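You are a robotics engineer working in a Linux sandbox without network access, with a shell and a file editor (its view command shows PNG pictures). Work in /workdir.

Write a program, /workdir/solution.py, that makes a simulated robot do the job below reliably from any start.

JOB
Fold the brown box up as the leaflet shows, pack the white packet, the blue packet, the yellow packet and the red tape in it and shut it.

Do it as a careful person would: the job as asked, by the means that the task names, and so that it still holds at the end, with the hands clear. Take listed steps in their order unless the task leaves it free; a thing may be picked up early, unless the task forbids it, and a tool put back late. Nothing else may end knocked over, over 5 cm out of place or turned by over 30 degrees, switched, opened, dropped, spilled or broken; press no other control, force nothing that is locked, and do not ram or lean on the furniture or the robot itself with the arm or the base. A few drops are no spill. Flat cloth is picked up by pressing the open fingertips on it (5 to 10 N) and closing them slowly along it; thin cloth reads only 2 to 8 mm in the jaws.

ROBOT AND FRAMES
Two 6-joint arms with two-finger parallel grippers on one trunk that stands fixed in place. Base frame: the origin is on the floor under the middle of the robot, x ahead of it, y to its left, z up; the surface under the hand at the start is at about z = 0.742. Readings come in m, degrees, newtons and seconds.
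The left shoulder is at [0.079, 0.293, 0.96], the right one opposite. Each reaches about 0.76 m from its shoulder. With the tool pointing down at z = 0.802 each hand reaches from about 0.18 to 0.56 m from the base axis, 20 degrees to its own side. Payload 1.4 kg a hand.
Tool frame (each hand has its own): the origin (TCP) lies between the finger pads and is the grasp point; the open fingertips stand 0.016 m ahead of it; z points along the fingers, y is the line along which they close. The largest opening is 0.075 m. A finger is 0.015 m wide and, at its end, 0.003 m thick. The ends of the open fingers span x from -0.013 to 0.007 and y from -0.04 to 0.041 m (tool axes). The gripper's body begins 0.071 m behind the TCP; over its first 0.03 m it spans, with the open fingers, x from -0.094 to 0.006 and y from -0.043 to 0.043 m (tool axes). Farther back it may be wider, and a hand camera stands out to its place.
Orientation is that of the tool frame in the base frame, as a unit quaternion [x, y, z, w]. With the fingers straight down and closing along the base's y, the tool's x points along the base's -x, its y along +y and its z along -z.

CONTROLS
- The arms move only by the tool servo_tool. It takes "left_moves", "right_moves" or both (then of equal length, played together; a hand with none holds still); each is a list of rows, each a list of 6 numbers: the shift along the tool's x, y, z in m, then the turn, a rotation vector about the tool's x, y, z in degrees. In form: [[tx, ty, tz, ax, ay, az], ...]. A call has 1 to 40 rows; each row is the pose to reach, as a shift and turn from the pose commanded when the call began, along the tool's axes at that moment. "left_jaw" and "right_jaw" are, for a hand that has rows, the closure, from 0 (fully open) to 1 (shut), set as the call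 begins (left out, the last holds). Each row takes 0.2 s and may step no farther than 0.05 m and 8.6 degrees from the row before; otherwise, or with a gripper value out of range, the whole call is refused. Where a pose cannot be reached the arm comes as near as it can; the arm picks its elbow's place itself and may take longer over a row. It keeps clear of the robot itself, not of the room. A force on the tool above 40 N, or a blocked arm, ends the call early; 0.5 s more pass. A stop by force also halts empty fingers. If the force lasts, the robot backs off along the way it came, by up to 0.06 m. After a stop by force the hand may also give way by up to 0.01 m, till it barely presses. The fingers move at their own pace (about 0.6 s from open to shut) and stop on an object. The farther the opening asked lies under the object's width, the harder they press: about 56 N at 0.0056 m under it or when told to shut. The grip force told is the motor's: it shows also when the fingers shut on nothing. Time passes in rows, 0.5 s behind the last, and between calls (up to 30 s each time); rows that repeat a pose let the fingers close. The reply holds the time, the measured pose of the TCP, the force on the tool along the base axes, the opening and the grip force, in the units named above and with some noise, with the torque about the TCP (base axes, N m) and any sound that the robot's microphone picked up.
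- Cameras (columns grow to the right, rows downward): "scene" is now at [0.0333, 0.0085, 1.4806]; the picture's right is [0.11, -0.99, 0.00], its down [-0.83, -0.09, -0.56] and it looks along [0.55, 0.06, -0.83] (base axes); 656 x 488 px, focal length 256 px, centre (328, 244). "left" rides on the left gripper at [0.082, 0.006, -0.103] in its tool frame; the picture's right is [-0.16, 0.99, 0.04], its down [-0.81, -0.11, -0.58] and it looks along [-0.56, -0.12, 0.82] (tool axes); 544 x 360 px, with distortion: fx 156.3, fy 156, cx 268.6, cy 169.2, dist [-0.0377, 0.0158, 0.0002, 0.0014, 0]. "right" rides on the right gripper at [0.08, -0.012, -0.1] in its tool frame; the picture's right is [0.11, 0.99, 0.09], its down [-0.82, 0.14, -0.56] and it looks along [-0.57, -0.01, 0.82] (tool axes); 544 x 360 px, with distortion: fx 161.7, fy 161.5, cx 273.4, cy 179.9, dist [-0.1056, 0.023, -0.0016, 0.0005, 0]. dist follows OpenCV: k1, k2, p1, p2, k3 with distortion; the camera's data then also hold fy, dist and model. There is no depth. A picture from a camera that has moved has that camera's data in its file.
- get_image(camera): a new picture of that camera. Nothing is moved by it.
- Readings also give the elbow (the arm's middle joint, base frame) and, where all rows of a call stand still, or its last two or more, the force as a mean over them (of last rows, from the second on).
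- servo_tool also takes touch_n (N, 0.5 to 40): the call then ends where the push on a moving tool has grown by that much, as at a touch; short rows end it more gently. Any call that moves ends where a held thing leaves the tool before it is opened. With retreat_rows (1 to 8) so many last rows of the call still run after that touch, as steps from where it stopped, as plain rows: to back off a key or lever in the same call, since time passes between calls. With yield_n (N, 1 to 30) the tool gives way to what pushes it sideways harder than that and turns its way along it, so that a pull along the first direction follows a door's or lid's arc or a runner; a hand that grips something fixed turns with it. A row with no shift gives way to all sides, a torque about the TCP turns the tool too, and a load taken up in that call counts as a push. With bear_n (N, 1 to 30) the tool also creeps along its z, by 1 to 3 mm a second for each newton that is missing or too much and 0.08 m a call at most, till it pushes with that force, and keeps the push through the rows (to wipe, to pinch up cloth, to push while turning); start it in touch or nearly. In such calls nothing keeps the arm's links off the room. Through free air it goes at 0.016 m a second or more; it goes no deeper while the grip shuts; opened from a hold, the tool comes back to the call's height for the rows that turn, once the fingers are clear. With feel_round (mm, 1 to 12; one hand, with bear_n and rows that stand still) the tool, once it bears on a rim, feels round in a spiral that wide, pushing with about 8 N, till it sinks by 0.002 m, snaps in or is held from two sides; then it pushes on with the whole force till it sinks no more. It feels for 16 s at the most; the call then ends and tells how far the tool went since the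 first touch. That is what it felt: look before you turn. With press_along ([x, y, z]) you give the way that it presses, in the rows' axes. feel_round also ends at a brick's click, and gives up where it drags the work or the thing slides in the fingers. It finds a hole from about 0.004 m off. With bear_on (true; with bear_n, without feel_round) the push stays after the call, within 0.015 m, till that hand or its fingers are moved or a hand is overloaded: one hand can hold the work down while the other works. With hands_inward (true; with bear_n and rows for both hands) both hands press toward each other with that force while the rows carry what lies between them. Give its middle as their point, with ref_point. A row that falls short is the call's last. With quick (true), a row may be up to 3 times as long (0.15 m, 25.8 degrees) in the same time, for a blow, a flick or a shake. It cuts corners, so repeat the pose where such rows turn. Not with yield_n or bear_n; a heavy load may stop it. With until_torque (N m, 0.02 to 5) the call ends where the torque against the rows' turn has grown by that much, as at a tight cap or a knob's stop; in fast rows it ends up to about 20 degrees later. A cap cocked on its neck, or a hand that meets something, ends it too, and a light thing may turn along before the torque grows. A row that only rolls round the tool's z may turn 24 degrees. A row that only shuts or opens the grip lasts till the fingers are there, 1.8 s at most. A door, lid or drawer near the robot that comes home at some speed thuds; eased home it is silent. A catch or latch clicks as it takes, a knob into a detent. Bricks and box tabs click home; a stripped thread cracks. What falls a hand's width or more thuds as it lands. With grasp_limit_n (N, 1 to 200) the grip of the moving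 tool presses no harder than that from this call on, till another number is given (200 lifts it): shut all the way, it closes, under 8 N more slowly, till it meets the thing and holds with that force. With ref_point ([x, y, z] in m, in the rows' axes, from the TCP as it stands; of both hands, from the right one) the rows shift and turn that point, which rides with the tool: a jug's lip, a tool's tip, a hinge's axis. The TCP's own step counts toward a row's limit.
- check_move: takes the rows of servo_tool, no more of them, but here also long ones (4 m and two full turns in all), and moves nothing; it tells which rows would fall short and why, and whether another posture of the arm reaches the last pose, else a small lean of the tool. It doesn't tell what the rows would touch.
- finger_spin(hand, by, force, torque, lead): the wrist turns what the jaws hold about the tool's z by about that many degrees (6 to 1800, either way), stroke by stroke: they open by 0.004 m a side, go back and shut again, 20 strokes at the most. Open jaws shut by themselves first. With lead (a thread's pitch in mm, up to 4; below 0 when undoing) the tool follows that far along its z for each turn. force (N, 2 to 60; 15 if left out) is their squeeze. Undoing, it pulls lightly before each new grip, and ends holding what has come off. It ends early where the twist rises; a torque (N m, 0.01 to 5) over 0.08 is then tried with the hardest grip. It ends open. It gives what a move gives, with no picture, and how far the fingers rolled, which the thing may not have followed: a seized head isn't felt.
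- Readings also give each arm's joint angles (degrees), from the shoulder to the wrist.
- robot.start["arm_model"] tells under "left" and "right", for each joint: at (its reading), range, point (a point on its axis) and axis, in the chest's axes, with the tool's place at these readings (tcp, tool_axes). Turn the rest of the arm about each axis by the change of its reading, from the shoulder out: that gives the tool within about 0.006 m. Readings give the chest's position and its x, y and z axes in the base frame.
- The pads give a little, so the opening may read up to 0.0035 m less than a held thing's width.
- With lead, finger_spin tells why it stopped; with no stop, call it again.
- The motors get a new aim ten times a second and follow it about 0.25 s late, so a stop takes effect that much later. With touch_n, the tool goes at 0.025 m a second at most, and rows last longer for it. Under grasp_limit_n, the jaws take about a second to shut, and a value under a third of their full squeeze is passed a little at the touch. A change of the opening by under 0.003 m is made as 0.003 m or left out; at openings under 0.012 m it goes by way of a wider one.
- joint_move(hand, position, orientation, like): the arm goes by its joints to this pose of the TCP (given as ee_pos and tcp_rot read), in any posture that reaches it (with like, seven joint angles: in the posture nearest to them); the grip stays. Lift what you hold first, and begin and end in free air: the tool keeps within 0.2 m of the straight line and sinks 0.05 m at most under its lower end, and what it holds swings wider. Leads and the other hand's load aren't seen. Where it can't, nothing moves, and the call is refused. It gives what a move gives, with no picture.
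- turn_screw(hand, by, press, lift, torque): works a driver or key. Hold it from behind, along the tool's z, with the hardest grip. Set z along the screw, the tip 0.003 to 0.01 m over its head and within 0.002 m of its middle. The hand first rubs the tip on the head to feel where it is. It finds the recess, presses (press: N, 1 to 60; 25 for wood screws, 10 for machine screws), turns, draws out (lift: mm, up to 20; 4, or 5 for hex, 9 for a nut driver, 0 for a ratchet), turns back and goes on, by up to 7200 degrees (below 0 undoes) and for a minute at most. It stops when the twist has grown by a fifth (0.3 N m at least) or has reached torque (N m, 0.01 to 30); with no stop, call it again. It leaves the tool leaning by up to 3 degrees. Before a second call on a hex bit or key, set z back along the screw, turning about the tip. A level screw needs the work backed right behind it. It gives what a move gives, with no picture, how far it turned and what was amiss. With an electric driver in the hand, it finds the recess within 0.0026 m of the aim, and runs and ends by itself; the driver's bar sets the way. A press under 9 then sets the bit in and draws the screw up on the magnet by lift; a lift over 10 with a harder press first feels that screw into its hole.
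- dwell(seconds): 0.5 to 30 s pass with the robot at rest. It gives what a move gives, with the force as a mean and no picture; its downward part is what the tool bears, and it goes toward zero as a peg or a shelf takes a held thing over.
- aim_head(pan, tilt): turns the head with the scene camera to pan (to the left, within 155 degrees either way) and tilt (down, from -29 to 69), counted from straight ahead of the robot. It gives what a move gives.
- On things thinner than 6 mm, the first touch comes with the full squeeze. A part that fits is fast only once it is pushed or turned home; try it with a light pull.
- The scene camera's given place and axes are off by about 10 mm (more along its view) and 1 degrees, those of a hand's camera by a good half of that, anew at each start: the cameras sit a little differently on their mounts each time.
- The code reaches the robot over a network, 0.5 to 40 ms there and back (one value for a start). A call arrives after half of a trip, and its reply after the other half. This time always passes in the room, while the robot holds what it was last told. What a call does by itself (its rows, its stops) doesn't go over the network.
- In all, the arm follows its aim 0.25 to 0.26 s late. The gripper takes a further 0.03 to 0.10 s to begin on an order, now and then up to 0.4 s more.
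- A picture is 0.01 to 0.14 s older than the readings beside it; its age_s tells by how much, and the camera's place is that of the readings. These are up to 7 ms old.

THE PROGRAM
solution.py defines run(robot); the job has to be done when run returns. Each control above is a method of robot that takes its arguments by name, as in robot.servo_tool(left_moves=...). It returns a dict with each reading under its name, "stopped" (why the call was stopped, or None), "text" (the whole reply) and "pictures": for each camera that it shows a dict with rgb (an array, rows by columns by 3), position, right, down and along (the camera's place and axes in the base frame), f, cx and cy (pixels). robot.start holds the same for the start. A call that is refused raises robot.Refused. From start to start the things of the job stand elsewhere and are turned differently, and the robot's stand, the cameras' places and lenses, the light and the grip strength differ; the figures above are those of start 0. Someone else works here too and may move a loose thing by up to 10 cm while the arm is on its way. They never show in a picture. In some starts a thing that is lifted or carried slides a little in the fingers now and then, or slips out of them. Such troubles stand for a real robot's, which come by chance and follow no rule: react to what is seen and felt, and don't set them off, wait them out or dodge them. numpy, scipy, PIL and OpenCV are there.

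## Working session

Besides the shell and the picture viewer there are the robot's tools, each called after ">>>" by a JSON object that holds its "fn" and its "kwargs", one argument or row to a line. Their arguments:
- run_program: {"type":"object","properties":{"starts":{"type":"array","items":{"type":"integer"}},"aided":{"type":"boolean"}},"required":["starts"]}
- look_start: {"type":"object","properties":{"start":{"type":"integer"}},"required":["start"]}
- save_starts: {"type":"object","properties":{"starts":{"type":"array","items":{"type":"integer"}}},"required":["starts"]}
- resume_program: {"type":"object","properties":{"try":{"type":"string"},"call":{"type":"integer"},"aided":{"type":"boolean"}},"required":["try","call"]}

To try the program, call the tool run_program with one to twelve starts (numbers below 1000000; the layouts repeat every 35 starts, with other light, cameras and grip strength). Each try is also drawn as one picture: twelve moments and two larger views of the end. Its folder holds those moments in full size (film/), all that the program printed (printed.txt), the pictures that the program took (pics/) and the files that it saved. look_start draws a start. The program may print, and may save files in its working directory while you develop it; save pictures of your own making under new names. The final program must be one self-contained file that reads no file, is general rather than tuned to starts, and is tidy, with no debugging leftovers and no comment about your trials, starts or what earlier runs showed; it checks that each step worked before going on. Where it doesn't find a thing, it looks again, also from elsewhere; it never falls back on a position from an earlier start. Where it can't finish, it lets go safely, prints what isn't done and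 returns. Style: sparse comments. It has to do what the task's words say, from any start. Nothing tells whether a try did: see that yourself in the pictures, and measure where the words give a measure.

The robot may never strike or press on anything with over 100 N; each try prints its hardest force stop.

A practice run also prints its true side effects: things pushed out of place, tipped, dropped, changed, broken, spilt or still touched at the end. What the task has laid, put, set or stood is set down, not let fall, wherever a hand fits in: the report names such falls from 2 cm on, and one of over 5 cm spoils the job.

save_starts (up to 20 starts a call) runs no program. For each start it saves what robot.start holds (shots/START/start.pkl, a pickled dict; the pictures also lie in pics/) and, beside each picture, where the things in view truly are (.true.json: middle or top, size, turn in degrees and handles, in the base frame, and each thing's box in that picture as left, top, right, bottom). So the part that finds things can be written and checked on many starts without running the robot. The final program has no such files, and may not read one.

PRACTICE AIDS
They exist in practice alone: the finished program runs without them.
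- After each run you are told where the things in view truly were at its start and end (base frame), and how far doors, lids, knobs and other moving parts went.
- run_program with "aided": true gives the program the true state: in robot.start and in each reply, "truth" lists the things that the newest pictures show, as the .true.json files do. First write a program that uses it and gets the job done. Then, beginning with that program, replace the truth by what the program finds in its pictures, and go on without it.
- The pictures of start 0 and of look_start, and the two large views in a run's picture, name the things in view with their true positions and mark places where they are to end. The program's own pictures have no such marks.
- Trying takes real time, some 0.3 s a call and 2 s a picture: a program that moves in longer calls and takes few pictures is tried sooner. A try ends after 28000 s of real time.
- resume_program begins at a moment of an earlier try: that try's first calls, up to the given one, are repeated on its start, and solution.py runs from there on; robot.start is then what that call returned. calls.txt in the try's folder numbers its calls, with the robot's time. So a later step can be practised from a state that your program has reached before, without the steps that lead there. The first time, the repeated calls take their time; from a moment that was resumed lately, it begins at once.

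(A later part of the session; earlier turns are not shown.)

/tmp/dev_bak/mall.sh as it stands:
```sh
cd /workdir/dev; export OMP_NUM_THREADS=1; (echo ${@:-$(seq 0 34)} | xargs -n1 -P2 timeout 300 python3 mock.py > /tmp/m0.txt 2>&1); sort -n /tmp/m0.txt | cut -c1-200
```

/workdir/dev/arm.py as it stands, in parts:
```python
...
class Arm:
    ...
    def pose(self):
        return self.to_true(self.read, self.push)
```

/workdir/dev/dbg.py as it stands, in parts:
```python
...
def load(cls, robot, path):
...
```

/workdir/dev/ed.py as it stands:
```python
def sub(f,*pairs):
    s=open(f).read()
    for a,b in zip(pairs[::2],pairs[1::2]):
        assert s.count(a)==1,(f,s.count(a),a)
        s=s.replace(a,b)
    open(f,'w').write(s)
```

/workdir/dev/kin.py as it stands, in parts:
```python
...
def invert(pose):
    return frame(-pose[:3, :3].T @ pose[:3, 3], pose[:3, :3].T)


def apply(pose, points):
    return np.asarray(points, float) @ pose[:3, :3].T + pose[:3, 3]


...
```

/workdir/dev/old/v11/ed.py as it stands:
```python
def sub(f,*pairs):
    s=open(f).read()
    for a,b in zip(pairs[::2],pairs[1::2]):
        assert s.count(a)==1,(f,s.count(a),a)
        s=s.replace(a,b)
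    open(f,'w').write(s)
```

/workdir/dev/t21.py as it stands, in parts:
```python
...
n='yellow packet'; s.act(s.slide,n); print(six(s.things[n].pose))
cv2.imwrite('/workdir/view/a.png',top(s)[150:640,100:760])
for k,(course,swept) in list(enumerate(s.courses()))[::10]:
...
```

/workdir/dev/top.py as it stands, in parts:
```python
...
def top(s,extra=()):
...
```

```bash
cd /workdir/dev; for f in rig.py watch.py pack.py job.py; do echo "=== $f"; diff old/v11/$f $f; done
```

```text
=== rig.py
8c8
< PLATE = corners((-0.06, 0.125), (-0.405, 0.405), [0.893])
---
> PLATE = corners(*np.linspace(*TRUNK[0], 12).T[:2], TRUNK[0, 1, 2:])
71c71
<         """Plays rows of motor-side poses."""
---
>         """Plays rows of motor-side poses. A step that is too long for one row is made in two."""
73a74,79
>         for k in reversed(range(count)):
>             ends = {arm: (r[k - 1] if k else arm.aim, r[k]) for arm, r in rows.items()}
>             if np.any(np.greater([gap(*pair) for pair in ends.values()], (0.046, 8.4))):
>                 count += 1
>                 for arm, pair in ends.items():
>                     rows[arm].insert(k, blend(*pair, 0.5))
=== watch.py
232,233c232,233
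<         places = [self.things[name].pose for name in self.things if name in missing]
<         for place in places + [self.box.pose] + [self.table @ frame(place) for place in corners((0.1, 0.28), (0.3, 0, -0.25), [0])]:
---
>         places = 3 * [self.things[name].pose for name in self.things if name in missing] + [self.box.pose]
>         for place in 2 * (places + [self.table @ frame(place) for place in corners((0.1, 0.28), (0.3, 0, -0.25), [0])]):
238c238,239
<             missing -= self.spot(sightings, missing, True)
---
>             for used in (sightings, sightings[-1:]):  # glare may have spoilt an earlier picture
>                 missing -= self.spot(used, missing, True)
=== pack.py
124,125c124,126
<     def slide(self, name):
<         """Draws a thing that is too far off to be gripped nearer, with a fingertip on its top or hooked behind it."""
---
>     def slide(self, name, flat=False):
>         """Draws a thing that is too far off or too near the trunk to be gripped, with a fingertip on its top or hooked over its edge.
>         A finger that lies flat on the top takes the thing along only a little."""
130a132,135
>         def contact(heading, hook, aside):
>             behind = hook + 0.5 / np.max(np.abs(heading @ thing.pose[:3, :3]) / thing.size) if hook else -4
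>             return thing.pose[:3, 3] + ((thing.size[2] - 8 * thing.round) * UP - behind * heading + aside * np.cross(heading, UP)) * MM
> 
132,134c137,144
<         arms = [arm for arm in self.arms if np.linalg.norm(arm.points[0] - thing.pose[:3, 3]) > 0.45]
<         for arm, swerve, length, hook in product(arms, (0, -25, 25, -50, 50), (0.09, 0.05), [0] if thing.round else (0, 12, 24)):
<             shift = turn(swerve * UP) @ unit((arm.points[0] - thing.pose[:3, 3]) * [1, 1, 0]) * length
---
>         if thing.pose[0, 3] < 0.23:
>             lines = dict.fromkeys(self.arms, EX)
>             leans, rolls, banks = (0, 15, -15, -30, -45), range(-90, 91, 30), (0, -30, 30, -45, 45)
>         else:
>             lines = {arm: line for arm in self.arms if np.linalg.norm(line := arm.points[0] - thing.pose[:3, 3]) > 0.45}
>             leans, rolls, banks = (35, 45, 55, 62, 68), (0, -90, 90), (0,)
>         for arm, swerve, length in product(lines, (0, -25, 25, -45, 45, -60, 60), (0.09, 0.05)):
>             shift = turn(swerve * UP) @ unit(lines[arm] * [1, 1, 0]) * length
136,140c146,152
<                 behind = hook + 0.5 / np.max(np.abs(unit(shift) @ thing.pose[:3, :3]) / thing.size) if hook else -4
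<                 place = thing.pose[:3, 3] + ((thing.size[2] - 8 * thing.round) * UP - behind * unit(shift)) * MM
<                 for way in self.pokes(place, (35, 45, 55, 62, 68), (0, -90, 90), arms=[arm]):
<                     way.shift, way.cost = shift, (way.cost + 7 / hook if hook else 4 * way.cost) + abs(swerve) / 60 - 10 * length
<                     ways.append(way)
---
>                 for hook, aside in ((0, 0), (12, 0), (24, 0), (15, 18))[:1 if thing.round else 4]:
>                     gripping = [lean for lean in leans if lean < 50 or hook or flat or thing.round]
>                     for way in self.pokes(contact(unit(shift), hook, aside * sind(swerve)), gripping, rolls, banks, [arm]):
>                         cost = way.cost + 7 / hook + aside / 100 if hook else 4 * way.cost
>                         way.shift, way.cost = shift, cost + abs(swerve) / 60 - 10 * length
>                         way.dbg += swerve, hook  #D
>                         ways.append(way)
=== job.py
157c157
<         for _ in range(40):
---
>         for _ in range(60):
174,181c174,183
<         moves = [(self.carry, name, places) for places in (self.slots, self.spots) for name in loose] + [(self.slide, name) for name in loose]
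<         moves = [move for move in moves if made.count(move) < (2 if self.spots in move else 10)]
<         for move in moves:
<             with suppress(NoWay):
<                 self.act(*move)
<                 return made.append(move)
<         if not any(self.make_way([move], 0.15, most) for most in (20, None) for move in moves):
<             raise Failed("no hand gets at the " + " or the ".join(loose))
---
>         sure = [(self.carry, name, places) for places in (self.slots, self.spots) for name in loose] + [(self.slide, name) for name in loose]
>         for moves, most in ((sure, 20), ([(self.slide, name, True) for name in loose] + sure, None)):
>             moves = [move for move in moves if made.count(move) < (2 if self.spots in move else 12)]
>             for move in moves:
>                 with suppress(NoWay):
>                     self.act(*move)
>                     return made.append(move)
>             if any(self.make_way([move], 0.15, most) for move in moves):
>                 return
>         raise Failed("no hand gets at the " + " or the ".join(loose))
```

```bash
cd /workdir/dev; cat job.py; sed -n 95,209p pack.py
```

```text
from pack import *

# ---------------------------------------------------------------- the job

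PACKING = ("red tape", "white packet", "blue packet", "yellow packet")


class Job(Packer):
    working = ()  # the creases that a mishap may have changed

    def possible(self, moves, pose, without=(), demand=0.3, angles=()):
        """Whether the moves would have roomy ways with the box at a pose."""
        kept, self.demand, self.ignored = (self.box, self.things), demand, without
        self.place(Carton(pose, self.box.angles).bent(dict(angles)))
        try:
            for move, *arguments in moves:
                ways = next(move(*arguments))
                if move == self.carry:
                    self.things[arguments[0]] = self.things[arguments[0]].moved(ways[0].motion)
            return True
        except NoWay:
            return False
        finally:
            (self.box, self.things), self.demand, self.ignored = kept, 0.0, ()

    def act(self, move, *arguments):
        steps = move(*arguments)
        self.planned(move, arguments, next(steps))  #D next(steps)
        try:
            next(steps, None)
            self.setbacks = 0
        except (NoWay, Setback) as setback:  #D except (NoWay, Setback):
            log('  SETBACK', setback)  #D
            self.setbacks += 1
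            self.withdraw()
            self.watch({name: self.box.angles[name] for name in self.working}, still=True)
            self.park(*self.arms)
            self.watch({name: self.box.angles[name] for name in self.working})

    def do(self, *move, then=()):
        """Makes a move; first brings the box to where it, and if possible the later ones, can be made."""
        for _ in range(8):
            try:
                for later, *arguments in then:
                    next(later(*arguments))
                return self.act(*move)
            except NoWay as lack:  #D except NoWay:
                log('  no way', lack, WHYS); WHYS.clear()  #D
                if not any(self.make_way([move, *then], demand) for demand in (0.3, 0.05)):
                    if not then:
                        raise
                    then = ()
        raise Failed("the box doesn't get to a place where it can be worked on")

    def make_way(self, moves, demand=0.3, most=None):
        """Slides the box to where the moves can be made, and first takes the things out of its way."""
        for course, swept in self.courses()[:most]:
            blocking = self.blocking(swept)
            clearing = [(self.carry, name, partial(self.spots, swept=swept)) for name in blocking]
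            if self.possible(moves, course[-1], blocking, demand) and self.possible([(self.drag, course)], course[0], blocking, demand) \
                    and self.possible(clearing, course[0], demand=0.0):
                log('  course', six(course[-1])[[0, 1, 5]], blocking)  #D
                with suppress(NoWay):
                    for move in clearing:
                        self.act(*move)
                    if not self.blocking(swept):
                        self.act(self.drag, course)
                return True
        return False

    def centre(self):
        """Slides the box to a handier place, if there is one."""
        for course, swept in self.courses():
            if self.awkwardness(course[-1]) < self.awkwardness(course[0]) - 0.04:
                if not self.blocking(swept) and self.possible([(self.drag, course)], course[0]):
                    return self.act(self.drag, course)

    def crease(self, name, enough, held):
        self.working = [name]
        for _ in range(18):
            angle = self.box.crease(name)[2]
            if angle >= enough * (1 - 0.05 * self.whim):
                self.whim = 0
                return
            move = self.fold_ear if "ear" in name else self.lay_over if angle > 58 and name in SIDES else self.stroke, name, held
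            if self.whim > 0.7 and angle < 58:
                self.make_way([move])
            self.do(*move)
            self.whim = min(self.whim + 0.4, 1.2) if self.box.crease(name)[2] < angle + 4 else 0
        raise Failed(f"the {name} doesn't stay folded")

    def front(self):
        mends = [(self.lock_front, 0), (self.mend_front,), (self.lock_front, -45), (self.lock_front, 45)]
        pressed = False
        for tries in range(24):
            self.working = STANDING
            wall, bend = self.box.angles["front wall"], self.box.angles["wall top"] + self.box.angles["inner wall"]
            if bend > 160:
                if self.clicks >= 2 and pressed or not mends:
                    return
                pressed = self.lock_front in mends[0]
                self.do(*mends.pop(0))
            elif bend > 42:
                self.do(self.roll_front)
            elif wall > 26:
                self.do(self.crease_top)
            else:
                self.crease("inner wall", min(10 + 3 * tries, 19), 50)
                self.working = STANDING
                self.do(self.raise_front)
        raise Failed("the front wall doesn't lock")

    def prepare(self):
        for arm in self.arms:
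            self.jump(arm, arm.forward(np.r_[arm.inverse(arm.read)[0][0], arm.inverse(self.parked(arm))[0][1:]]))
            self.jump(arm, self.parked(arm))
        if not any(self.survey() for _ in range(3)):
            raise Failed("the cameras don't agree on the blank")
        self.census()

    def fold_tray(self):
        sides = SIDES[::1 if self.box.pose[0, 3] < 0.39 else -1]
        for side in sides[::1 if self.possible([(self.stroke, sides[0], 150)], self.box.pose, demand=0.0) else -1]:
            self.crease(side, 83, 150)
            self.centre()
        for ear in ("left front", "right front", "left back", "right back"):
            self.crease(ear + " ear", 77, 150)
        self.front()

    def fold_lid(self):
        self.centre()
        for side in ("left", "right"):
            self.crease(side + " wing", 89, 165)
        self.crease("flap", 45, 97)
        self.do(self.fetch, then=[(self.raise_back,), (self.shut,)])
        self.working = COVER
        for enough in (28, 20, 18, 16):
            self.do(self.raise_back, then=[(self.shut,)])
            if self.box.angles["back wall"] > enough:
                return
        raise Failed("the back wall doesn't come up")

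    def fetch(self):
        """Takes into the tray what the raised lid would cut off. A quarter stays free for the hand that holds the floor down."""
        def slots(thing):
            return [(cost, pose) for cost, pose in self.slots(thing) if gap(pose, self.box.pose @ frame([0.035, -0.035, 0]))[0] > 0.04]

        yield ()
        for name in PACKING * 2:
            behind = name in self.things and apply(invert(self.box.pose), self.things[name].pose[:3, 3])[1] > 0.09
            if behind and not self.possible([(self.carry, name, self.slots)], self.box.pose, angles=RAISED):
                with suppress(NoWay):
                    self.act(self.carry, name, slots)

    def pack(self):
        self.working, made = (), []
        for _ in range(60):
            if missing := self.census():
                raise Failed("not found: the " + ", the ".join(missing))
            loose = [name for name in PACKING if not self.packed(self.things[name])]
            for name in self.unsettled - set(loose):
                self.unsettled.remove(name)
                with suppress(NoWay):
                    self.act(self.carry, name, self.slots)
                break
            else:
                if not loose:
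                    return
                self.pack_one(loose, made)
        raise Failed("the things don't get into the box")

    def pack_one(self, loose, made):
        """Takes one of the things into the box, or else nearer to it."""
        sure = [(self.carry, name, places) for places in (self.slots, self.spots) for name in loose] + [(self.slide, name) for name in loose]
        for moves, most in ((sure, 20), ([(self.slide, name, True) for name in loose] + sure, None)):
            moves = [move for move in moves if made.count(move) < (2 if self.spots in move else 12)]
            for move in moves:
                with suppress(NoWay):
                    self.act(*move)
                    return made.append(move)
            if any(self.make_way([move], 0.15, most) for move in moves):
                return
        raise Failed("no hand gets at the " + " or the ".join(loose))

    def close(self):
        self.working, pressed = COVER, False
        for left in range(8, -1, -1):
            total = self.box.angles["back wall"] + self.box.angles["lid"]
            tucked = self.box.angles["flap"] > (45 if total > 174 else 78)
            if tucked and total > (174 if pressed else 179):
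                return
            pressed = tucked and total > 166
            if left < 8 and not pressed:
                self.centre()
            if left:
                self.do(self.press_lid if pressed else self.shut)
        raise Failed("the lid doesn't stay shut")

    def work(self):
        stages = {"find the box": self.prepare, "fold its walls": self.fold_tray, "fold its lid": self.fold_lid,
                  "pack it": self.pack, "shut it": self.close}
        try:
            for task in list(stages):
                stages[task]()
                del stages[task]
        except Exception as trouble:
            self.ended(trouble)  #D
            print(f"Not done: {', '.join(stages)} ({trouble}).")
        if self.table is not None:
            with suppress(Failed, self.robot.Refused):
                if stages:
                    self.withdraw()
                self.park(*self.arms)


def run(robot):
    Job(robot).work()
        arm, before = way.arm, self.things[name].pose
        self.park(self.other(arm))
        self.travel(arm, way.grip.path[0])
        if name not in self.watch(still=True) and not self.setbacks:
            raise Setback(f"the {name} is not seen under the hand")
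        if np.any(np.greater(gap(before, self.things[name].pose), (0.008, 10))):
            return
        motion = self.things[name].pose @ invert(before)
        above, start, raised = (stance.but(pose=motion @ stance.pose) for stance in way.grip.path)
        self.go(arm, above, start.shifted(0.024 * UP))
        self.settle(arm, arm.goal)
        self.go(arm, start.but(pose=frame(-0.024 * UP) @ arm.goal), speed=0.04, wait=1); self.say('down', arm)
        if arm.pose[2, 3] > start.pose[2, 3] + 0.008:
            raise Setback(f"the fingers came down on the {name}")
        self.go(arm, start, jaws={arm: 0}, grasp_limit_n=10, wait=6); self.say('grip', arm)
        self.unsettled.add(name)
        for leg in ([raised], way.path[1:-2], way.path[-2:-1]):
            if not holding() or self.move({arm: [stance.pose for stance in leg]}, speed=0.06, wait=1)["stopped"]:
                if holding():
                    self.move({arm: [frame((raised.pose - arm.pose)[2, 3] * UP) @ arm.pose, raised.pose]}, speed=0.06)
                if holding():
                    set_down(start)
                raise Setback(f"the {name} is not carried off")
            self.say('leg', arm)  #D
        set_down(way.path[-1])
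        self.unsettled.remove(name)
        self.things[name] = self.things[name].moved(way.motion @ invert(motion))
        self.watch()

    def slide(self, name, flat=False):
        """Draws a thing that is too far off or too near the trunk to be gripped, with a fingertip on its top or hooked over its edge.
        A finger that lies flat on the top takes the thing along only a little."""
        def path(way):
            stance = way.at(way.place, 0 if thing.round else 4)
            end = stance.but(pose=frame(way.shift) @ stance.pose, push=stance.push[:3] - 0.5 * stance.push[2] * unit(way.shift))
            return [stance.shifted(0.03 * UP), stance, end, end.shifted(0.03 * UP)]

        def contact(heading, hook, aside):
            behind = hook + 0.5 / np.max(np.abs(heading @ thing.pose[:3, :3]) / thing.size) if hook else -4
            return thing.pose[:3, 3] + ((thing.size[2] - 8 * thing.round) * UP - behind * heading + aside * np.cross(heading, UP)) * MM

        thing, ways = self.things[name], []
        if thing.pose[0, 3] < 0.23:
            lines = dict.fromkeys(self.arms, EX)
            leans, rolls, banks = (0, 15, -15, -30, -45), range(-90, 91, 30), (0, -30, 30, -45, 45)
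        else:
            lines = {arm: line for arm in self.arms if np.linalg.norm(line := arm.points[0] - thing.pose[:3, 3]) > 0.45}
            leans, rolls, banks = (35, 45, 55, 62, 68), (0, -90, 90), (0,)
        for arm, swerve, length in product(lines, (0, -25, 25, -45, 45, -60, 60), (0.09, 0.05)):
            shift = turn(swerve * UP) @ unit(lines[arm] * [1, 1, 0]) * length
            if min(self.free(thing.moved(frame(shift * share))) for share in (0.25, 0.5, 0.75, 1)) > min(self.free(thing) - 0.002, 0.008):
                for hook, aside in ((0, 0), (12, 0), (24, 0), (15, 18))[:1 if thing.round else 4]:
                    gripping = [lean for lean in leans if lean < 50 or hook or flat or thing.round]
                    for way in self.pokes(contact(unit(shift), hook, aside * sind(swerve)), gripping, rolls, banks, [arm]):
                        cost = way.cost + 7 / hook + aside / 100 if hook else 4 * way.cost
                        way.shift, way.cost = shift, cost + abs(swerve) / 60 - 10 * length
                        way.dbg += swerve, hook  #D
                        ways.append(way)
        way = first(self.ranked(ways, path, {name}), "the " + name)
        yield way

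        self.park(self.other(way.arm))
        self.land(way.arm, *way.path[:2]); self.say('on', way.arm)
        self.go(way.arm, way.path[2], speed=0.03); self.say('slid', way.arm)
        self.leave(way.arm, way.path[3])
        self.things[name] = thing.moved(frame(way.shift))
        if name in self.watch() and gap(thing.pose, self.things[name].pose)[0] < 0.02:
            raise Setback(f"the {name} doesn't follow the finger")

    def awkwardness(self, pose):
        return np.linalg.norm(pose[:2, 3] - HANDY) + 0.002 * gap(pose, frame(axes=turn(180 * UP)))[1]

    def blocking(self, swept):
        """The things that the box would come too near to on its way."""
        middles = np.array([thing.pose[:2, 3] for thing in self.things.values()]).reshape(-1, 2)
        now, least = (cdist(middles, points[:, :2]).min(1) for points in (swept[0], np.vstack(swept)))
        return [name for name, near in zip(self.things, least < np.minimum(now - 0.003, 0.05)) if near and not self.packed(self.things[name])]

    def courses(self):
        """Courses on which the box could slide elsewhere, handiest end first, each with what it sweeps."""
        start, found = self.box.pose, []
        shape = apply(invert(start), self.box.cloud()[::3])
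        front = apply(invert(self.table), self.leaflet)[:, 0].min()
        for x, y, yaw in product(np.arange(0.1, 0.25, 0.02), np.arange(-0.04, 0.29, 0.03), range(-24, 33, 8)):
            end = self.table @ frame([x, y, CARD / 2 * MM], turn((180 + yaw) * UP))
            local = apply(invert(self.table) @ end, shape)
            if local[:, 0].max() > front - 0.012 or local[:, 1].max() > TABLE[2, 1] * MM or np.all(np.less(gap(start, end), (0.012, 5))):
                continue
            course = [blend(start, end, share) for share in np.linspace(0, 1, 4)]
            swept = [apply(pose, shape) for pose in course]
            found.append((self.awkwardness(end) + gap(start, end)[0] / 4 + 0.08 * len(self.blocking(swept)), course, swept))
        return [entry[1:] for entry in sorted(found, key=lambda entry: entry[0])]

    def drag(self, course):
        """Slides the box by one of its raised sides."""
        def path(way):
            grip = way.around(self.box.bent({way.name: way.tilt}), way.name, 30)
            moved = [grip.but(pose=pose @ invert(course[0]) @ grip.pose, box=Carton(pose, grip.box.angles)) for pose in course]
            start, end = grip.but(opening=0.04), moved[-1].but(opening=0.04)
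            return [start.backed(0.05), start, *moved, end, end.backed(0.05)]

        ways = [Straddle(**vars(way), name=name) for name in SIDES if self.box.angles[name] > 45
                for way in self.straddles(name, (0, -40, 40), (0, -15, 15, -30, 30), np.minimum(self.box.angles[name] + np.array([15, 5]), 90))]
        way = first(self.ranked(ways, path, SIDES), "the box's sides")
        yield way

        self.park(self.other(way.arm))
        self.travel(way.arm, way.path[0])
        self.go(way.arm, way.path[1])
        self.go(way.arm, way.path[2], wait=3); self.say('pinched', way.arm)
        self.go(way.arm, *way.path[3:-2], speed=0.05); self.say('dragged', way.arm)
        self.place(Carton(course[-1], self.box.angles))
        self.go(way.arm, way.path[-2], wait=2)
        self.go(way.arm, way.path[-1])
        self.watch()
```

```bash
cd /workdir/dev; cat t17.py mock.py mall.sh; cat final.py
```

```text
from top import *
import sys
n=sys.argv[1]; d='/tmp/mock/x'+n.replace('/','_')
os.makedirs(d,exist_ok=True); os.chdir(d); open('log.txt','w')
s=load(Mock,None,n); s.robot=Fake(None); s.stop=None; s.width=0
if '134' in n: s.things['red tape']=Thing('red tape',s.box.pose@frame([.035,-.035,.0015]))
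t=time.time()
try: s.pack(); s.close()
except Exception as e: print('FAIL',repr(e))
print(n,time.time()-t); print(open('log.txt').read())
from dbg import *
import sys, kin, traceback
class Fake:
    calls=0; Refused=KeyError; known={}
    def __init__(s,st): s.start=st
    def dwell(s,**k): pass
class Mock(Dev):
    def say(s,*a): pass
    def send(s,rows,jaws=None,**o):
        for a,r in rows.items():
            a.aim=r[-1]; q,g=a.motors(a.goal,a.push); a.read=a.forward(q+g*SAG/(SAG+SOFTNESS))
            if jaws and a in jaws: a.opening=jaws[a] or {10:s.width,25:.003,38:.003}.get(o.get('grasp_limit_n'),0)
        return dict(stopped=None,text="")
    def planned(s,m,a,w):
        s.robot.calls+=1; Dev.planned(s,m,a,w)
        if m.__name__==s.stop: raise Failed('stop')
        if m.__name__=='carry': s.width=w[1].width
    def jump(s,a,p): a.goal=a.aim=p; a.read=a.forward(a.motors(p)[0])
    def watch(s,angles=(),still=False,fixed=()):
        s.box=s.box.bent({**dict(angles),**dict(fixed)}); return set(SIZES)
    def prepare(s): pass
    def census(s): s.park(*s.arms)
    def dwell(s,t): pass
def setup(n):
    R=np.random.default_rng(n); noisy=n>34; n%=35
    L=pickle.load(open('/workdir/dev/layouts.pkl','rb'))[n]
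    m=Mock(Fake(pickle.load(open(f'/workdir/shots/{n}/start.pkl','rb')))); m.width=0
    m.box=Carton(L['b']@frame([0,0,.0015])); F={1:(355,29),3:(355,24),16:(358,-212),21:(353,-22),31:(333,-44)}.get(n,(355,0)); F=frame(np.r_[F,0]*MM); m.furnish(L['t'],L['t']@F)
    m.things={k:Thing(k,frame([*t['centre'][:2],L['z']],turn(UP*t['yaw']))) for k,t in L['T'].items() if k in SIZES}
    if noisy:
        W=frame(R.uniform(-1,1,3)*[.005,.005,.004],turn(UP*R.normal()))
        m.box=Carton(W@m.box.pose); m.things={k:t.moved(W) for k,t in m.things.items()}
        m.furnish(W@m.table@frame(R.normal(size=3)*[.004,.004,0]),W@m.table@F@frame([R.normal()*.003,0,0]))
        for a in m.arms: a.offsets=R.normal(size=6)*[.4,.7,.7,1.2,1.2,3.5]; a.shift=R.normal(size=3)*[.008,.004,.003]
    for a in m.arms: m.jump(a,m.parked(a))
    return m
if __name__=='__main__':
  for n in map(int,sys.argv[1:]):
    os.makedirs(f'/tmp/mock/{n}',exist_ok=True); os.chdir(f'/tmp/mock/{n}'); open('log.txt','w'); t0=time.time()
    m=setup(n); res='ok'; m.stop=os.environ.get('STOP')
    m.work()
    if hasattr(m,'fault'): res=f'FAILED {m.fault} {WHYS}'
    T=open('log.txt').read()
    print(n,'%.0fs'%(time.time()-t0),'drags',T.count(' drag'),'carries',T.count(' carry'),'slides',T.count(' slide'),'lacks',T.count('lacks'),res,flush=True)
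cd /workdir/dev; export OMP_NUM_THREADS=1; (echo ${@:-$(seq 0 34)} | xargs -n1 -P2 timeout 900 python3 mock.py > /tmp/m0.txt 2>&1); sort -n /tmp/m0.txt | cut -c1-200
import re,sys,ast
out=[]
for f in 'kin arm body carton vis track spot rig plan watch fold pack job'.split():
    t=open(f'/workdir/dev/{f}.py').read()
    t=re.sub(r'(?m)^from \w+ import \*\n','',t)
    t=re.sub(r'(?m)^.*  #D\n','',t)
    t=re.sub(r'(?m)^( *).*  #D (.*)$',r'\1\2',t)
    t=re.sub(r'(?m); self\.say\(.*\)$','',t)
    out.append(t.strip('\n'))
t='\n\n\n'.join(out)+'\n'
ast.parse(t)
assert not re.search(r'(?<!np\.)\blog\(|say\(|dbg|WHYS|\.why\b|#D',t)
open(sys.argv[1] if sys.argv[1:] else '/workdir/solution.py','w').write(t)
print(t.count('\n'),'lines')
```

```bash
cd /workdir/dev; cat /tmp/mock/x133_start786_45/log.txt | cut -c1-220 | head -30; echo ----; cat /tmp/mock/x133_start786_79/log.txt | cut -c1-220 | head -30; sed -n 1,94p pack.py; cat top.py
```

```text
1 slide blue packet r(35,0,0,-45,0)0.0
2 carry blue packet slots r()0.5 r(180,24,24)0.3
  travel lacks 0.8 12 4 right [6.8 2.5]
3 slide yellow packet r(0,-90,45,-45,0)0.3
----
1 carry blue packet slots l()0.6 l(180,34,34)0.8
2 slide yellow packet r(0,-90,45,-25,0)0.3
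  travel lacks -0.0 10 2 right [1.7 6.8]
from fold import *

# ---------------------------------------------------------------- moving things

HANDY = np.array([0.42, -0.02])  # where both arms get at the box best


class Packer(Folder):
    def free(self, thing):
        """The room around a thing on the table."""
        others = np.vstack([self.clutter({thing.name}), self.box.cloud(), self.leaflet])
        return min(cdist(thing.cloud[::3, :2], others[:, :2]).min(), self.on_table(thing.cloud))

    def slots(self, thing):
        """Places for a thing in the free quarters of the box, with their costs."""
        others, places = self.clutter({thing.name}), []
        for corner, spin in product(corners(*INSIDE.T, [0])[:, :2], range(0, 360, 30 if thing.round else 90)):
            half = np.sign(corner) * np.roll(thing.size[:2], spin // 90) / 2
            inner, outer = INSIDE.mean(0) + half + 3 * np.sign(corner), corner - half
            for shares in product((0.6, 0), repeat=2):
                pose = self.box.pose @ frame(np.r_[inner + shares * (outer - inner), CARD / 2] * MM, turn(spin * UP))
                if cdist(thing.moved(pose @ invert(thing.pose)).cloud, others).min() > 0.005:
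                    places.append((-0.3 * sum(shares), pose))
        return places

    def spots(self, thing, swept=()):
        """Free places for a thing on the table, some within either arm's reach, with their costs."""
        def reach(arm, pose):
            return np.linalg.norm((pose[:3, 3] - arm.points[0])[:2])

        packers = self.arms if swept else [min(self.arms, key=lambda arm: reach(arm, self.box.pose) - 0.06 * (arm is self.left))]
        disc, places = Thing(thing.name, np.eye(4), (72, 72, 20)), []
        for place in corners(np.arange(0.05, 0.5, 0.025), np.arange(0.36, -0.37, -0.025), [0]):
            pose = self.table @ frame(place)
            clear = pose[0, 3] > 0.21 and all(cdist([pose[:2, 3]], points[:, :2]).min() > 0.055 for points in swept)
            if clear and self.free(disc.moved(pose)) > 0.01:
                places.append((10 * max(min(reach(arm, pose) for arm in packers), 0.42, 0.74 - pose[0, 3]) - 5 * place[1], pose))
        places.sort(key=lambda entry: entry[0])
        chosen = {k for arm in self.arms for k in [k for k, (_, pose) in enumerate(places) if reach(arm, pose) < 0.66][:16]}
        return [(places[k][0], places[k][1] @ frame(axes=turn(spin * UP))) for k in chosen for spin in range(0, 360, 30)]

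    def carries(self, thing, places):
        """Ways to take a thing by two of its sides and set it down at one of the places."""
        def take(grip):
            stance = grip.at(thing.pose[:3, 3] + 0.004 * UP, opening=min(grip.width + grip.play, 0.075))
            stance = stance.shifted(grip.axes[:, 2] * [1, 1, 0] * grip.ahead)
            return [stance.shifted(0.045 * UP), stance, stance.but(opening=grip.width).shifted(lift)]

        def put(way):
            end = grip.path[1].but(pose=way.motion @ grip.path[1].pose, opening=grip.width + 0.007)
            aside, (length, angle) = np.cross(UP, (end.pose - grip.path[1].pose)[:3, 3]) * way.bow, gap(end.pose, grip.path[1].pose)
            over = [grip.path[2].but(pose=frame(aside * sind(180 * share)) @ blend(grip.path[2].pose, end.shifted(lift).pose, share))
                    for share in np.linspace(0, 1, 3 + int(max(length / 0.035, angle / 25)))]
            return [*over, end.shifted(lift / 2), end]

        def passes(pose, bow):
            """Whether the thing itself keeps clear of what stands higher than it is carried."""
            shares, line = np.linspace(0, 1, 20)[:, None], (pose - thing.pose)[:3, 3]
            rooms = tall.query(thing.pose[:3, 3] + lift + shares * line + np.sin(np.pi * shares) * np.cross(UP, line) * bow)[0]
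            return rooms.min() >= min(rooms[0] - 0.002, rooms[-1] - 0.002, 0.045)

        standing = np.vstack([self.leaflet, self.box.cloud()])
        tall = KDTree(standing[standing[:, 2] > self.box.pose[2, 3] + 0.064])
        lift, grips = (self.box.pose[2, 3] + 0.068 - thing.pose[2, 3]) * UP, []
        for arm, spin, lean, play in product(self.arms, range(0, 360, 30 if thing.round else 90), (0, 14, 24, 34, 44), (0.024, 0.011)):
            width = thing.size[1 - spin // 90 % 2] * MM
            grips.append(Poke(arm=arm, axes=thing.pose[:3, :3] @ turn(spin * UP) @ turn(-lean * EY) @ DOWN, width=width, play=play, lean=lean,
                              dbg=(spin, lean),  #D
                              ahead=0.005 if lean < 40 else -0.012, cost=lean / 60 + 10 * width - 50 * play))
        cheap = min((cost for cost, _ in places), default=0) + 0.5
        ends = [(cost + 2 * abs(bow), pose, bow) for cost, pose in places for bow in (0, -0.15, 0.15, -0.3, 0.3)
                if (not bow or abs(bow) * gap(pose, thing.pose)[0] > 0.07) and passes(pose, bow)]
        for tier in ([end for end in ends if end[0] < cheap], [end for end in ends if end[0] >= cheap]):
            tried = []
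            for grip in self.ranked(grips, take, {thing.name, "floor"}):
                tried.append((grip.arm, grip.lean))
                if tried.count(tried[-1]) <= 4:
                    ways = [Poke(arm=grip.arm, grip=grip, motion=pose @ invert(thing.pose), cost=cost, bow=bow) for cost, pose, bow in tier]
                    ways = (way for way in self.random.permutation(ways) if way.arm.solve(way.motion @ grip.path[1].pose)[1] > 1)
                    yield from self.ranked(list(islice(ways, 80)), put, {thing.name, "floor"})

    def carry(self, name, places):
        """Takes a thing to one of the places that a function gives for it."""
        way = first(self.carries(self.things[name], places(self.things[name])), "the " + name)
        yield way, way.grip

        def holding():
            return abs(arm.opening - way.grip.width) < 0.006

        def set_down(stance):
            self.move({arm: stance.shifted(-0.002 * UP).pose}, speed=0.05, wait=1); self.say('set', arm)
            self.go(arm, stance, grasp_limit_n=200, wait=2)
            self.go(arm, stance.shifted(0.066 * UP), speed=0.06)

from mock import *
def top(s,extra=()):
    im=np.full((640,860,3),255,np.uint8); P=lambda p:(int(380-p[1]*700),int(600-p[0]*700))
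    cv2.polylines(im,[np.array([P(p) for p in apply(s.table,np.c_[TABLE,np.zeros(4)]*MM)])],True,(0,0,0))
    cv2.rectangle(im,P((-.05,.405)),P((.125,-.405)),(90,90,90))
    for p in s.leaflet: cv2.circle(im,P(p),1,(0,160,0))
    for p in s.box.cloud(): cv2.circle(im,P(p),1,(40,120,180))
    for c in extra:
        for p in c: cv2.circle(im,P(p),1,(255,0,255))
    for n,t in s.things.items():
        for p in t.cloud: cv2.circle(im,P(p),1,dict(w=(150,150,150),b=(255,0,0),y=(0,200,230),r=(0,0,255))[n[0]])
    for a in s.arms: cv2.circle(im,P(a.points[0]),5,(0,0,0)); cv2.circle(im,P(a.points[0]),int(.56*700),(200,200,200))
    return im
```

```bash
cd /workdir/dev; export OMP_NUM_THREADS=1; cat > t22.py <<'E'
from top import *
import sys
ims=[]
for n in sys.argv[1:]:
    d='/tmp/mock/x'+n.replace('/','_'); os.makedirs(d,exist_ok=True); os.chdir(d)
    s=load(Mock,None,n)
    for k,t in s.things.items(): print(n,k,t.pose[:3,3].round(3),apply(invert(s.box.pose),t.pose[:3,3]).round(3))
    ims.append(top(s))
cv2.imwrite('/workdir/view/a.png',np.hstack(ims))
E
rm -f ../view/a.png; python3 t22.py 133_start786/45 133_start786/79
```

```text
133_start786/45 white packet [0.5 0.1 0.7] [-0. -0. -0.]
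133_start786/45 blue packet [ 0.6 -0.1  0.7] [-0.2  0.  -0. ]
133_start786/45 yellow packet [ 0.2 -0.1  0.7] [ 0.2  0.3 -0. ]
133_start786/45 red tape [0.4 0.  0.7] [ 0.  0. -0.]
133_start786/79 white packet [0.5 0.1 0.7] [-0. -0.  0.]
133_start786/79 blue packet [ 0.6 -0.   0.7] [-0.2 -0.  -0. ]
133_start786/79 yellow packet [ 0.2 -0.1  0.7] [ 0.1  0.3 -0. ]
133_start786/79 red tape [0.4 0.1 0.7] [ 0.  0. -0.]
```

View /workdir/view/a.png

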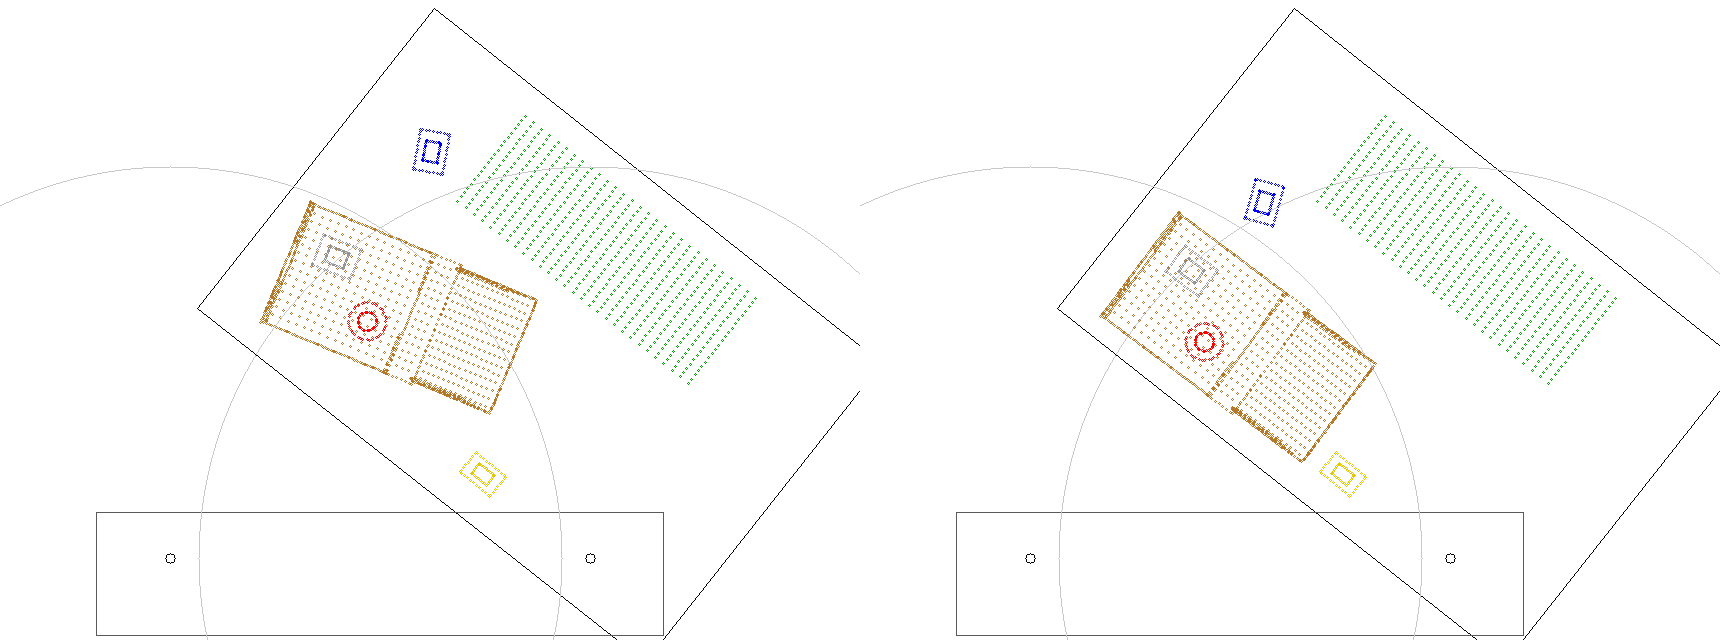

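```bash
cd /workdir/dev; export OMP_NUM_THREADS=1; python3 - <<'E'
from ed import sub
sub('pack.py','if thing.pose[0, 3] < 0.23:','if thing.pose[0, 3] < 0.3:')
E
(timeout 500 python3 t17.py 133_start786/45 > /tmp/a45.txt 2>&1 &  timeout 500 python3 t17.py 133_start786/79 > /tmp/a79.txt 2>&1; wait); cut -c1-200 /tmp/a45.txt /tmp/a79.txt; echo; cat /tmp/mock/x133_start786_45/log.txt /tmp/mock/x133_start786_79/log.txt | cut -c1-200 | head -40
```

```text
133_start786/45 49.032501220703125
1 slide blue packet r(35,0,0,-45,0)0.0
2 carry blue packet slots r()0.5 r(180,24,24)0.3
  travel lacks 0.8 12 4 right [6.8 2.5]
3 slide yellow packet r(0,-90,45,-45,0)0.3
4 slide yellow packet r(0,30,45,-25,24)0.4
  travel lacks 0.3 14 2 right [0.7 6.8]
  course [450.5  45.  141.7] []
5 drag  l(-40,0,0,90)1.0 [450.5  45.  141.7]
6 carry yellow packet spots r()0.3 r(180,44,44)0.6
7 carry yellow packet slots r()0.5 r(90,14,14)1.0
  no way no hand gets at the lid {'reach': 3, 'plate': 9}
  course [429.  -14.5 157.7] []
8 drag  l(0,0,0,90)1.0 [429.  -14.5 157.7]
9 shut r(-36,0,180,0)0.9 l(35,15,180,0)1.0 l(25,10,180,0)1.0

133_start786/79 17.92999029159546
1 carry blue packet slots l()0.6 l(180,34,34)0.8
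2 slide yellow packet r(0,-90,45,-25,0)0.3
  travel lacks -0.0 10 2 right [1.7 6.8]
3 slide yellow packet r(0,-90,30,-45,24)0.3
  travel lacks 0.3 14 2 right [6.8 0.3]
  travel lacks 0.1 13 2 right [1.8 6.8]
4 carry yellow packet spots r()1.0 r(180,34,34)1.0
  travel lacks -0.1 63 2 right [6.8 1.3]
5 carry yellow packet slots r()0.5 r(90,14,14)1.0
  no way no hand gets at the lid {'plate': 11, 'reach': 1}
  course [429.  -14.5 157.7] []
6 drag  l(0,0,0,90)1.0 [429.  -14.5 157.7]
7 shut r(-36,0,180,0)0.9 l(35,15,180,0)1.0 l(25,10,180,0)1.0


1 slide blue packet r(35,0,0,-45,0)0.0
2 carry blue packet slots r()0.5 r(180,24,24)0.3
  travel lacks 0.8 12 4 right [6.8 2.5]
3 slide yellow packet r(0,-90,45,-45,0)0.3
4 slide yellow packet r(0,30,45,-25,24)0.4
  travel lacks 0.3 14 2 right [0.7 6.8]
  course [450.5  45.  141.7] []
5 drag  l(-40,0,0,90)1.0 [450.5  45.  141.7]
6 carry yellow packet spots r()0.3 r(180,44,44)0.6
7 carry yellow packet slots r()0.5 r(90,14,14)1.0
  no way no hand gets at the lid {'reach': 3, 'plate': 9}
  course [429.  -14.5 157.7] []
8 drag  l(0,0,0,90)1.0 [429.  -14.5 157.7]
9 shut r(-36,0,180,0)0.9 l(35,15,180,0)1.0 l(25,10,180,0)1.0
1 carry blue packet slots l()0.6 l(180,34,34)0.8
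2 slide yellow packet r(0,-90,45,-25,0)0.3
  travel lacks -0.0 10 2 right [1.7 6.8]
3 slide yellow packet r(0,-90,30,-45,24)0.3
  travel lacks 0.3 14 2 right [6.8 0.3]
  travel lacks 0.1 13 2 right [1.8 6.8]
4 carry yellow packet spots r()1.0 r(180,34,34)1.0
  travel lacks -0.1 63 2 right [6.8 1.3]
5 carry yellow packet slots r()0.5 r(90,14,14)1.0
  no way no hand gets at the lid {'plate': 11, 'reach': 1}
  course [429.  -14.5 157.7] []
6 drag  l(0,0,0,90)1.0 [429.  -14.5 157.7]
7 shut r(-36,0,180,0)0.9 l(35,15,180,0)1.0 l(25,10,180,0)1.0
```

```bash
cd /workdir/dev; cp /tmp/all.txt /tmp/all_before.txt 2>/dev/null; nohup bash mall.sh $(seq 210 244) > /tmp/all.txt 2>&1 &
sleep 570; cat /tmp/m0.txt | wc -l
```

```text
35
```

```bash
sleep 5; paste <(cut -c1-70 /tmp/all.txt) <(cut -c1-70 /tmp/all_before.txt)
```

```text
210 19s drags 3 carries 5 slides 0 lacks 0 ok	210 18s drags 3 carries 5 slides 0 lacks 0 ok
211 14s drags 1 carries 5 slides 0 lacks 0 ok	211 15s drags 1 carries 5 slides 0 lacks 0 ok
212 21s drags 3 carries 4 slides 0 lacks 0 ok	212 20s drags 3 carries 4 slides 0 lacks 0 ok
213 16s drags 2 carries 4 slides 0 lacks 0 ok	213 15s drags 2 carries 4 slides 0 lacks 0 ok
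214 18s drags 1 carries 4 slides 0 lacks 0 ok	214 17s drags 1 carries 4 slides 0 lacks 0 ok
215 14s drags 1 carries 4 slides 0 lacks 0 ok	215 14s drags 1 carries 4 slides 0 lacks 0 ok
216 16s drags 2 carries 4 slides 1 lacks 0 ok	216 16s drags 2 carries 4 slides 1 lacks 0 ok
217 17s drags 2 carries 4 slides 0 lacks 0 ok	217 16s drags 2 carries 4 slides 0 lacks 0 ok
218 16s drags 2 carries 4 slides 0 lacks 0 ok	218 16s drags 2 carries 4 slides 0 lacks 0 ok
219 17s drags 2 carries 4 slides 0 lacks 0 ok	219 17s drags 2 carries 4 slides 0 lacks 0 ok
220 16s drags 3 carries 4 slides 0 lacks 0 ok	220 17s drags 3 carries 4 slides 0 lacks 0 ok
221 25s drags 3 carries 4 slides 0 lacks 0 ok	221 24s drags 3 carries 4 slides 0 lacks 0 ok
222 14s drags 1 carries 4 slides 0 lacks 0 ok	222 14s drags 1 carries 4 slides 0 lacks 0 ok
223 18s drags 2 carries 4 slides 0 lacks 0 ok	223 18s drags 2 carries 4 slides 0 lacks 0 ok
224 16s drags 1 carries 4 slides 0 lacks 1 ok	224 17s drags 1 carries 4 slides 0 lacks 1 ok
225 15s drags 2 carries 4 slides 0 lacks 0 ok	225 15s drags 2 carries 4 slides 0 lacks 0 ok
226 146s drags 6 carries 10 slides 0 lacks 2 ok	226 147s drags 6 carries 10 slides 0 lacks 2 ok
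227 61s drags 5 carries 6 slides 2 lacks 2 ok	227 63s drags 5 carries 6 slides 2 lacks 2 ok
228 14s drags 2 carries 4 slides 0 lacks 0 ok	228 13s drags 2 carries 4 slides 0 lacks 0 ok
229 14s drags 2 carries 4 slides 0 lacks 0 ok	229 13s drags 2 carries 4 slides 0 lacks 0 ok
230 20s drags 2 carries 4 slides 0 lacks 0 ok	230 19s drags 2 carries 4 slides 0 lacks 0 ok
231 16s drags 1 carries 4 slides 0 lacks 0 ok	231 15s drags 1 carries 4 slides 0 lacks 0 ok
232 19s drags 3 carries 5 slides 0 lacks 0 ok	232 18s drags 3 carries 5 slides 0 lacks 0 ok
233 21s drags 2 carries 5 slides 0 lacks 0 ok	233 20s drags 2 carries 5 slides 0 lacks 0 ok
234 16s drags 1 carries 4 slides 0 lacks 0 ok	234 14s drags 1 carries 4 slides 0 lacks 0 ok
235 14s drags 2 carries 4 slides 0 lacks 0 ok	235 13s drags 2 carries 4 slides 0 lacks 0 ok
236 16s drags 2 carries 4 slides 0 lacks 0 ok	236 15s drags 2 carries 4 slides 0 lacks 0 ok
237 15s drags 2 carries 4 slides 1 lacks 0 ok	237 15s drags 2 carries 4 slides 1 lacks 0 ok
238 24s drags 5 carries 5 slides 0 lacks 0 ok	238 24s drags 5 carries 5 slides 0 lacks 0 ok
239 39s drags 5 carries 6 slides 1 lacks 0 ok	239 41s drags 5 carries 6 slides 1 lacks 0 ok
240 18s drags 3 carries 4 slides 0 lacks 0 ok	240 19s drags 3 carries 4 slides 0 lacks 0 ok
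241 20s drags 3 carries 4 slides 0 lacks 0 ok	241 22s drags 3 carries 4 slides 0 lacks 0 ok
242 16s drags 2 carries 4 slides 0 lacks 0 ok	242 18s drags 2 carries 4 slides 0 lacks 0 ok
243 55s drags 3 carries 5 slides 4 lacks 0 ok	243 35s drags 3 carries 5 slides 4 lacks 0 ok
244 17s drags 2 carries 4 slides 0 lacks 0 ok	244 18s drags 2 carries 4 slides 0 lacks 0 ok
```

```bash
cd /workdir/dev; python3 final.py; python3 lint.py; mkdir -p old/v12; cp *.py old/v12/; cp ../solution.py old/final_141.py; diff old/final_131.py ../solution.py | grep -c '^[<>]'
```

```text
2446 lines
undefined ['trouble']
long []
68
```

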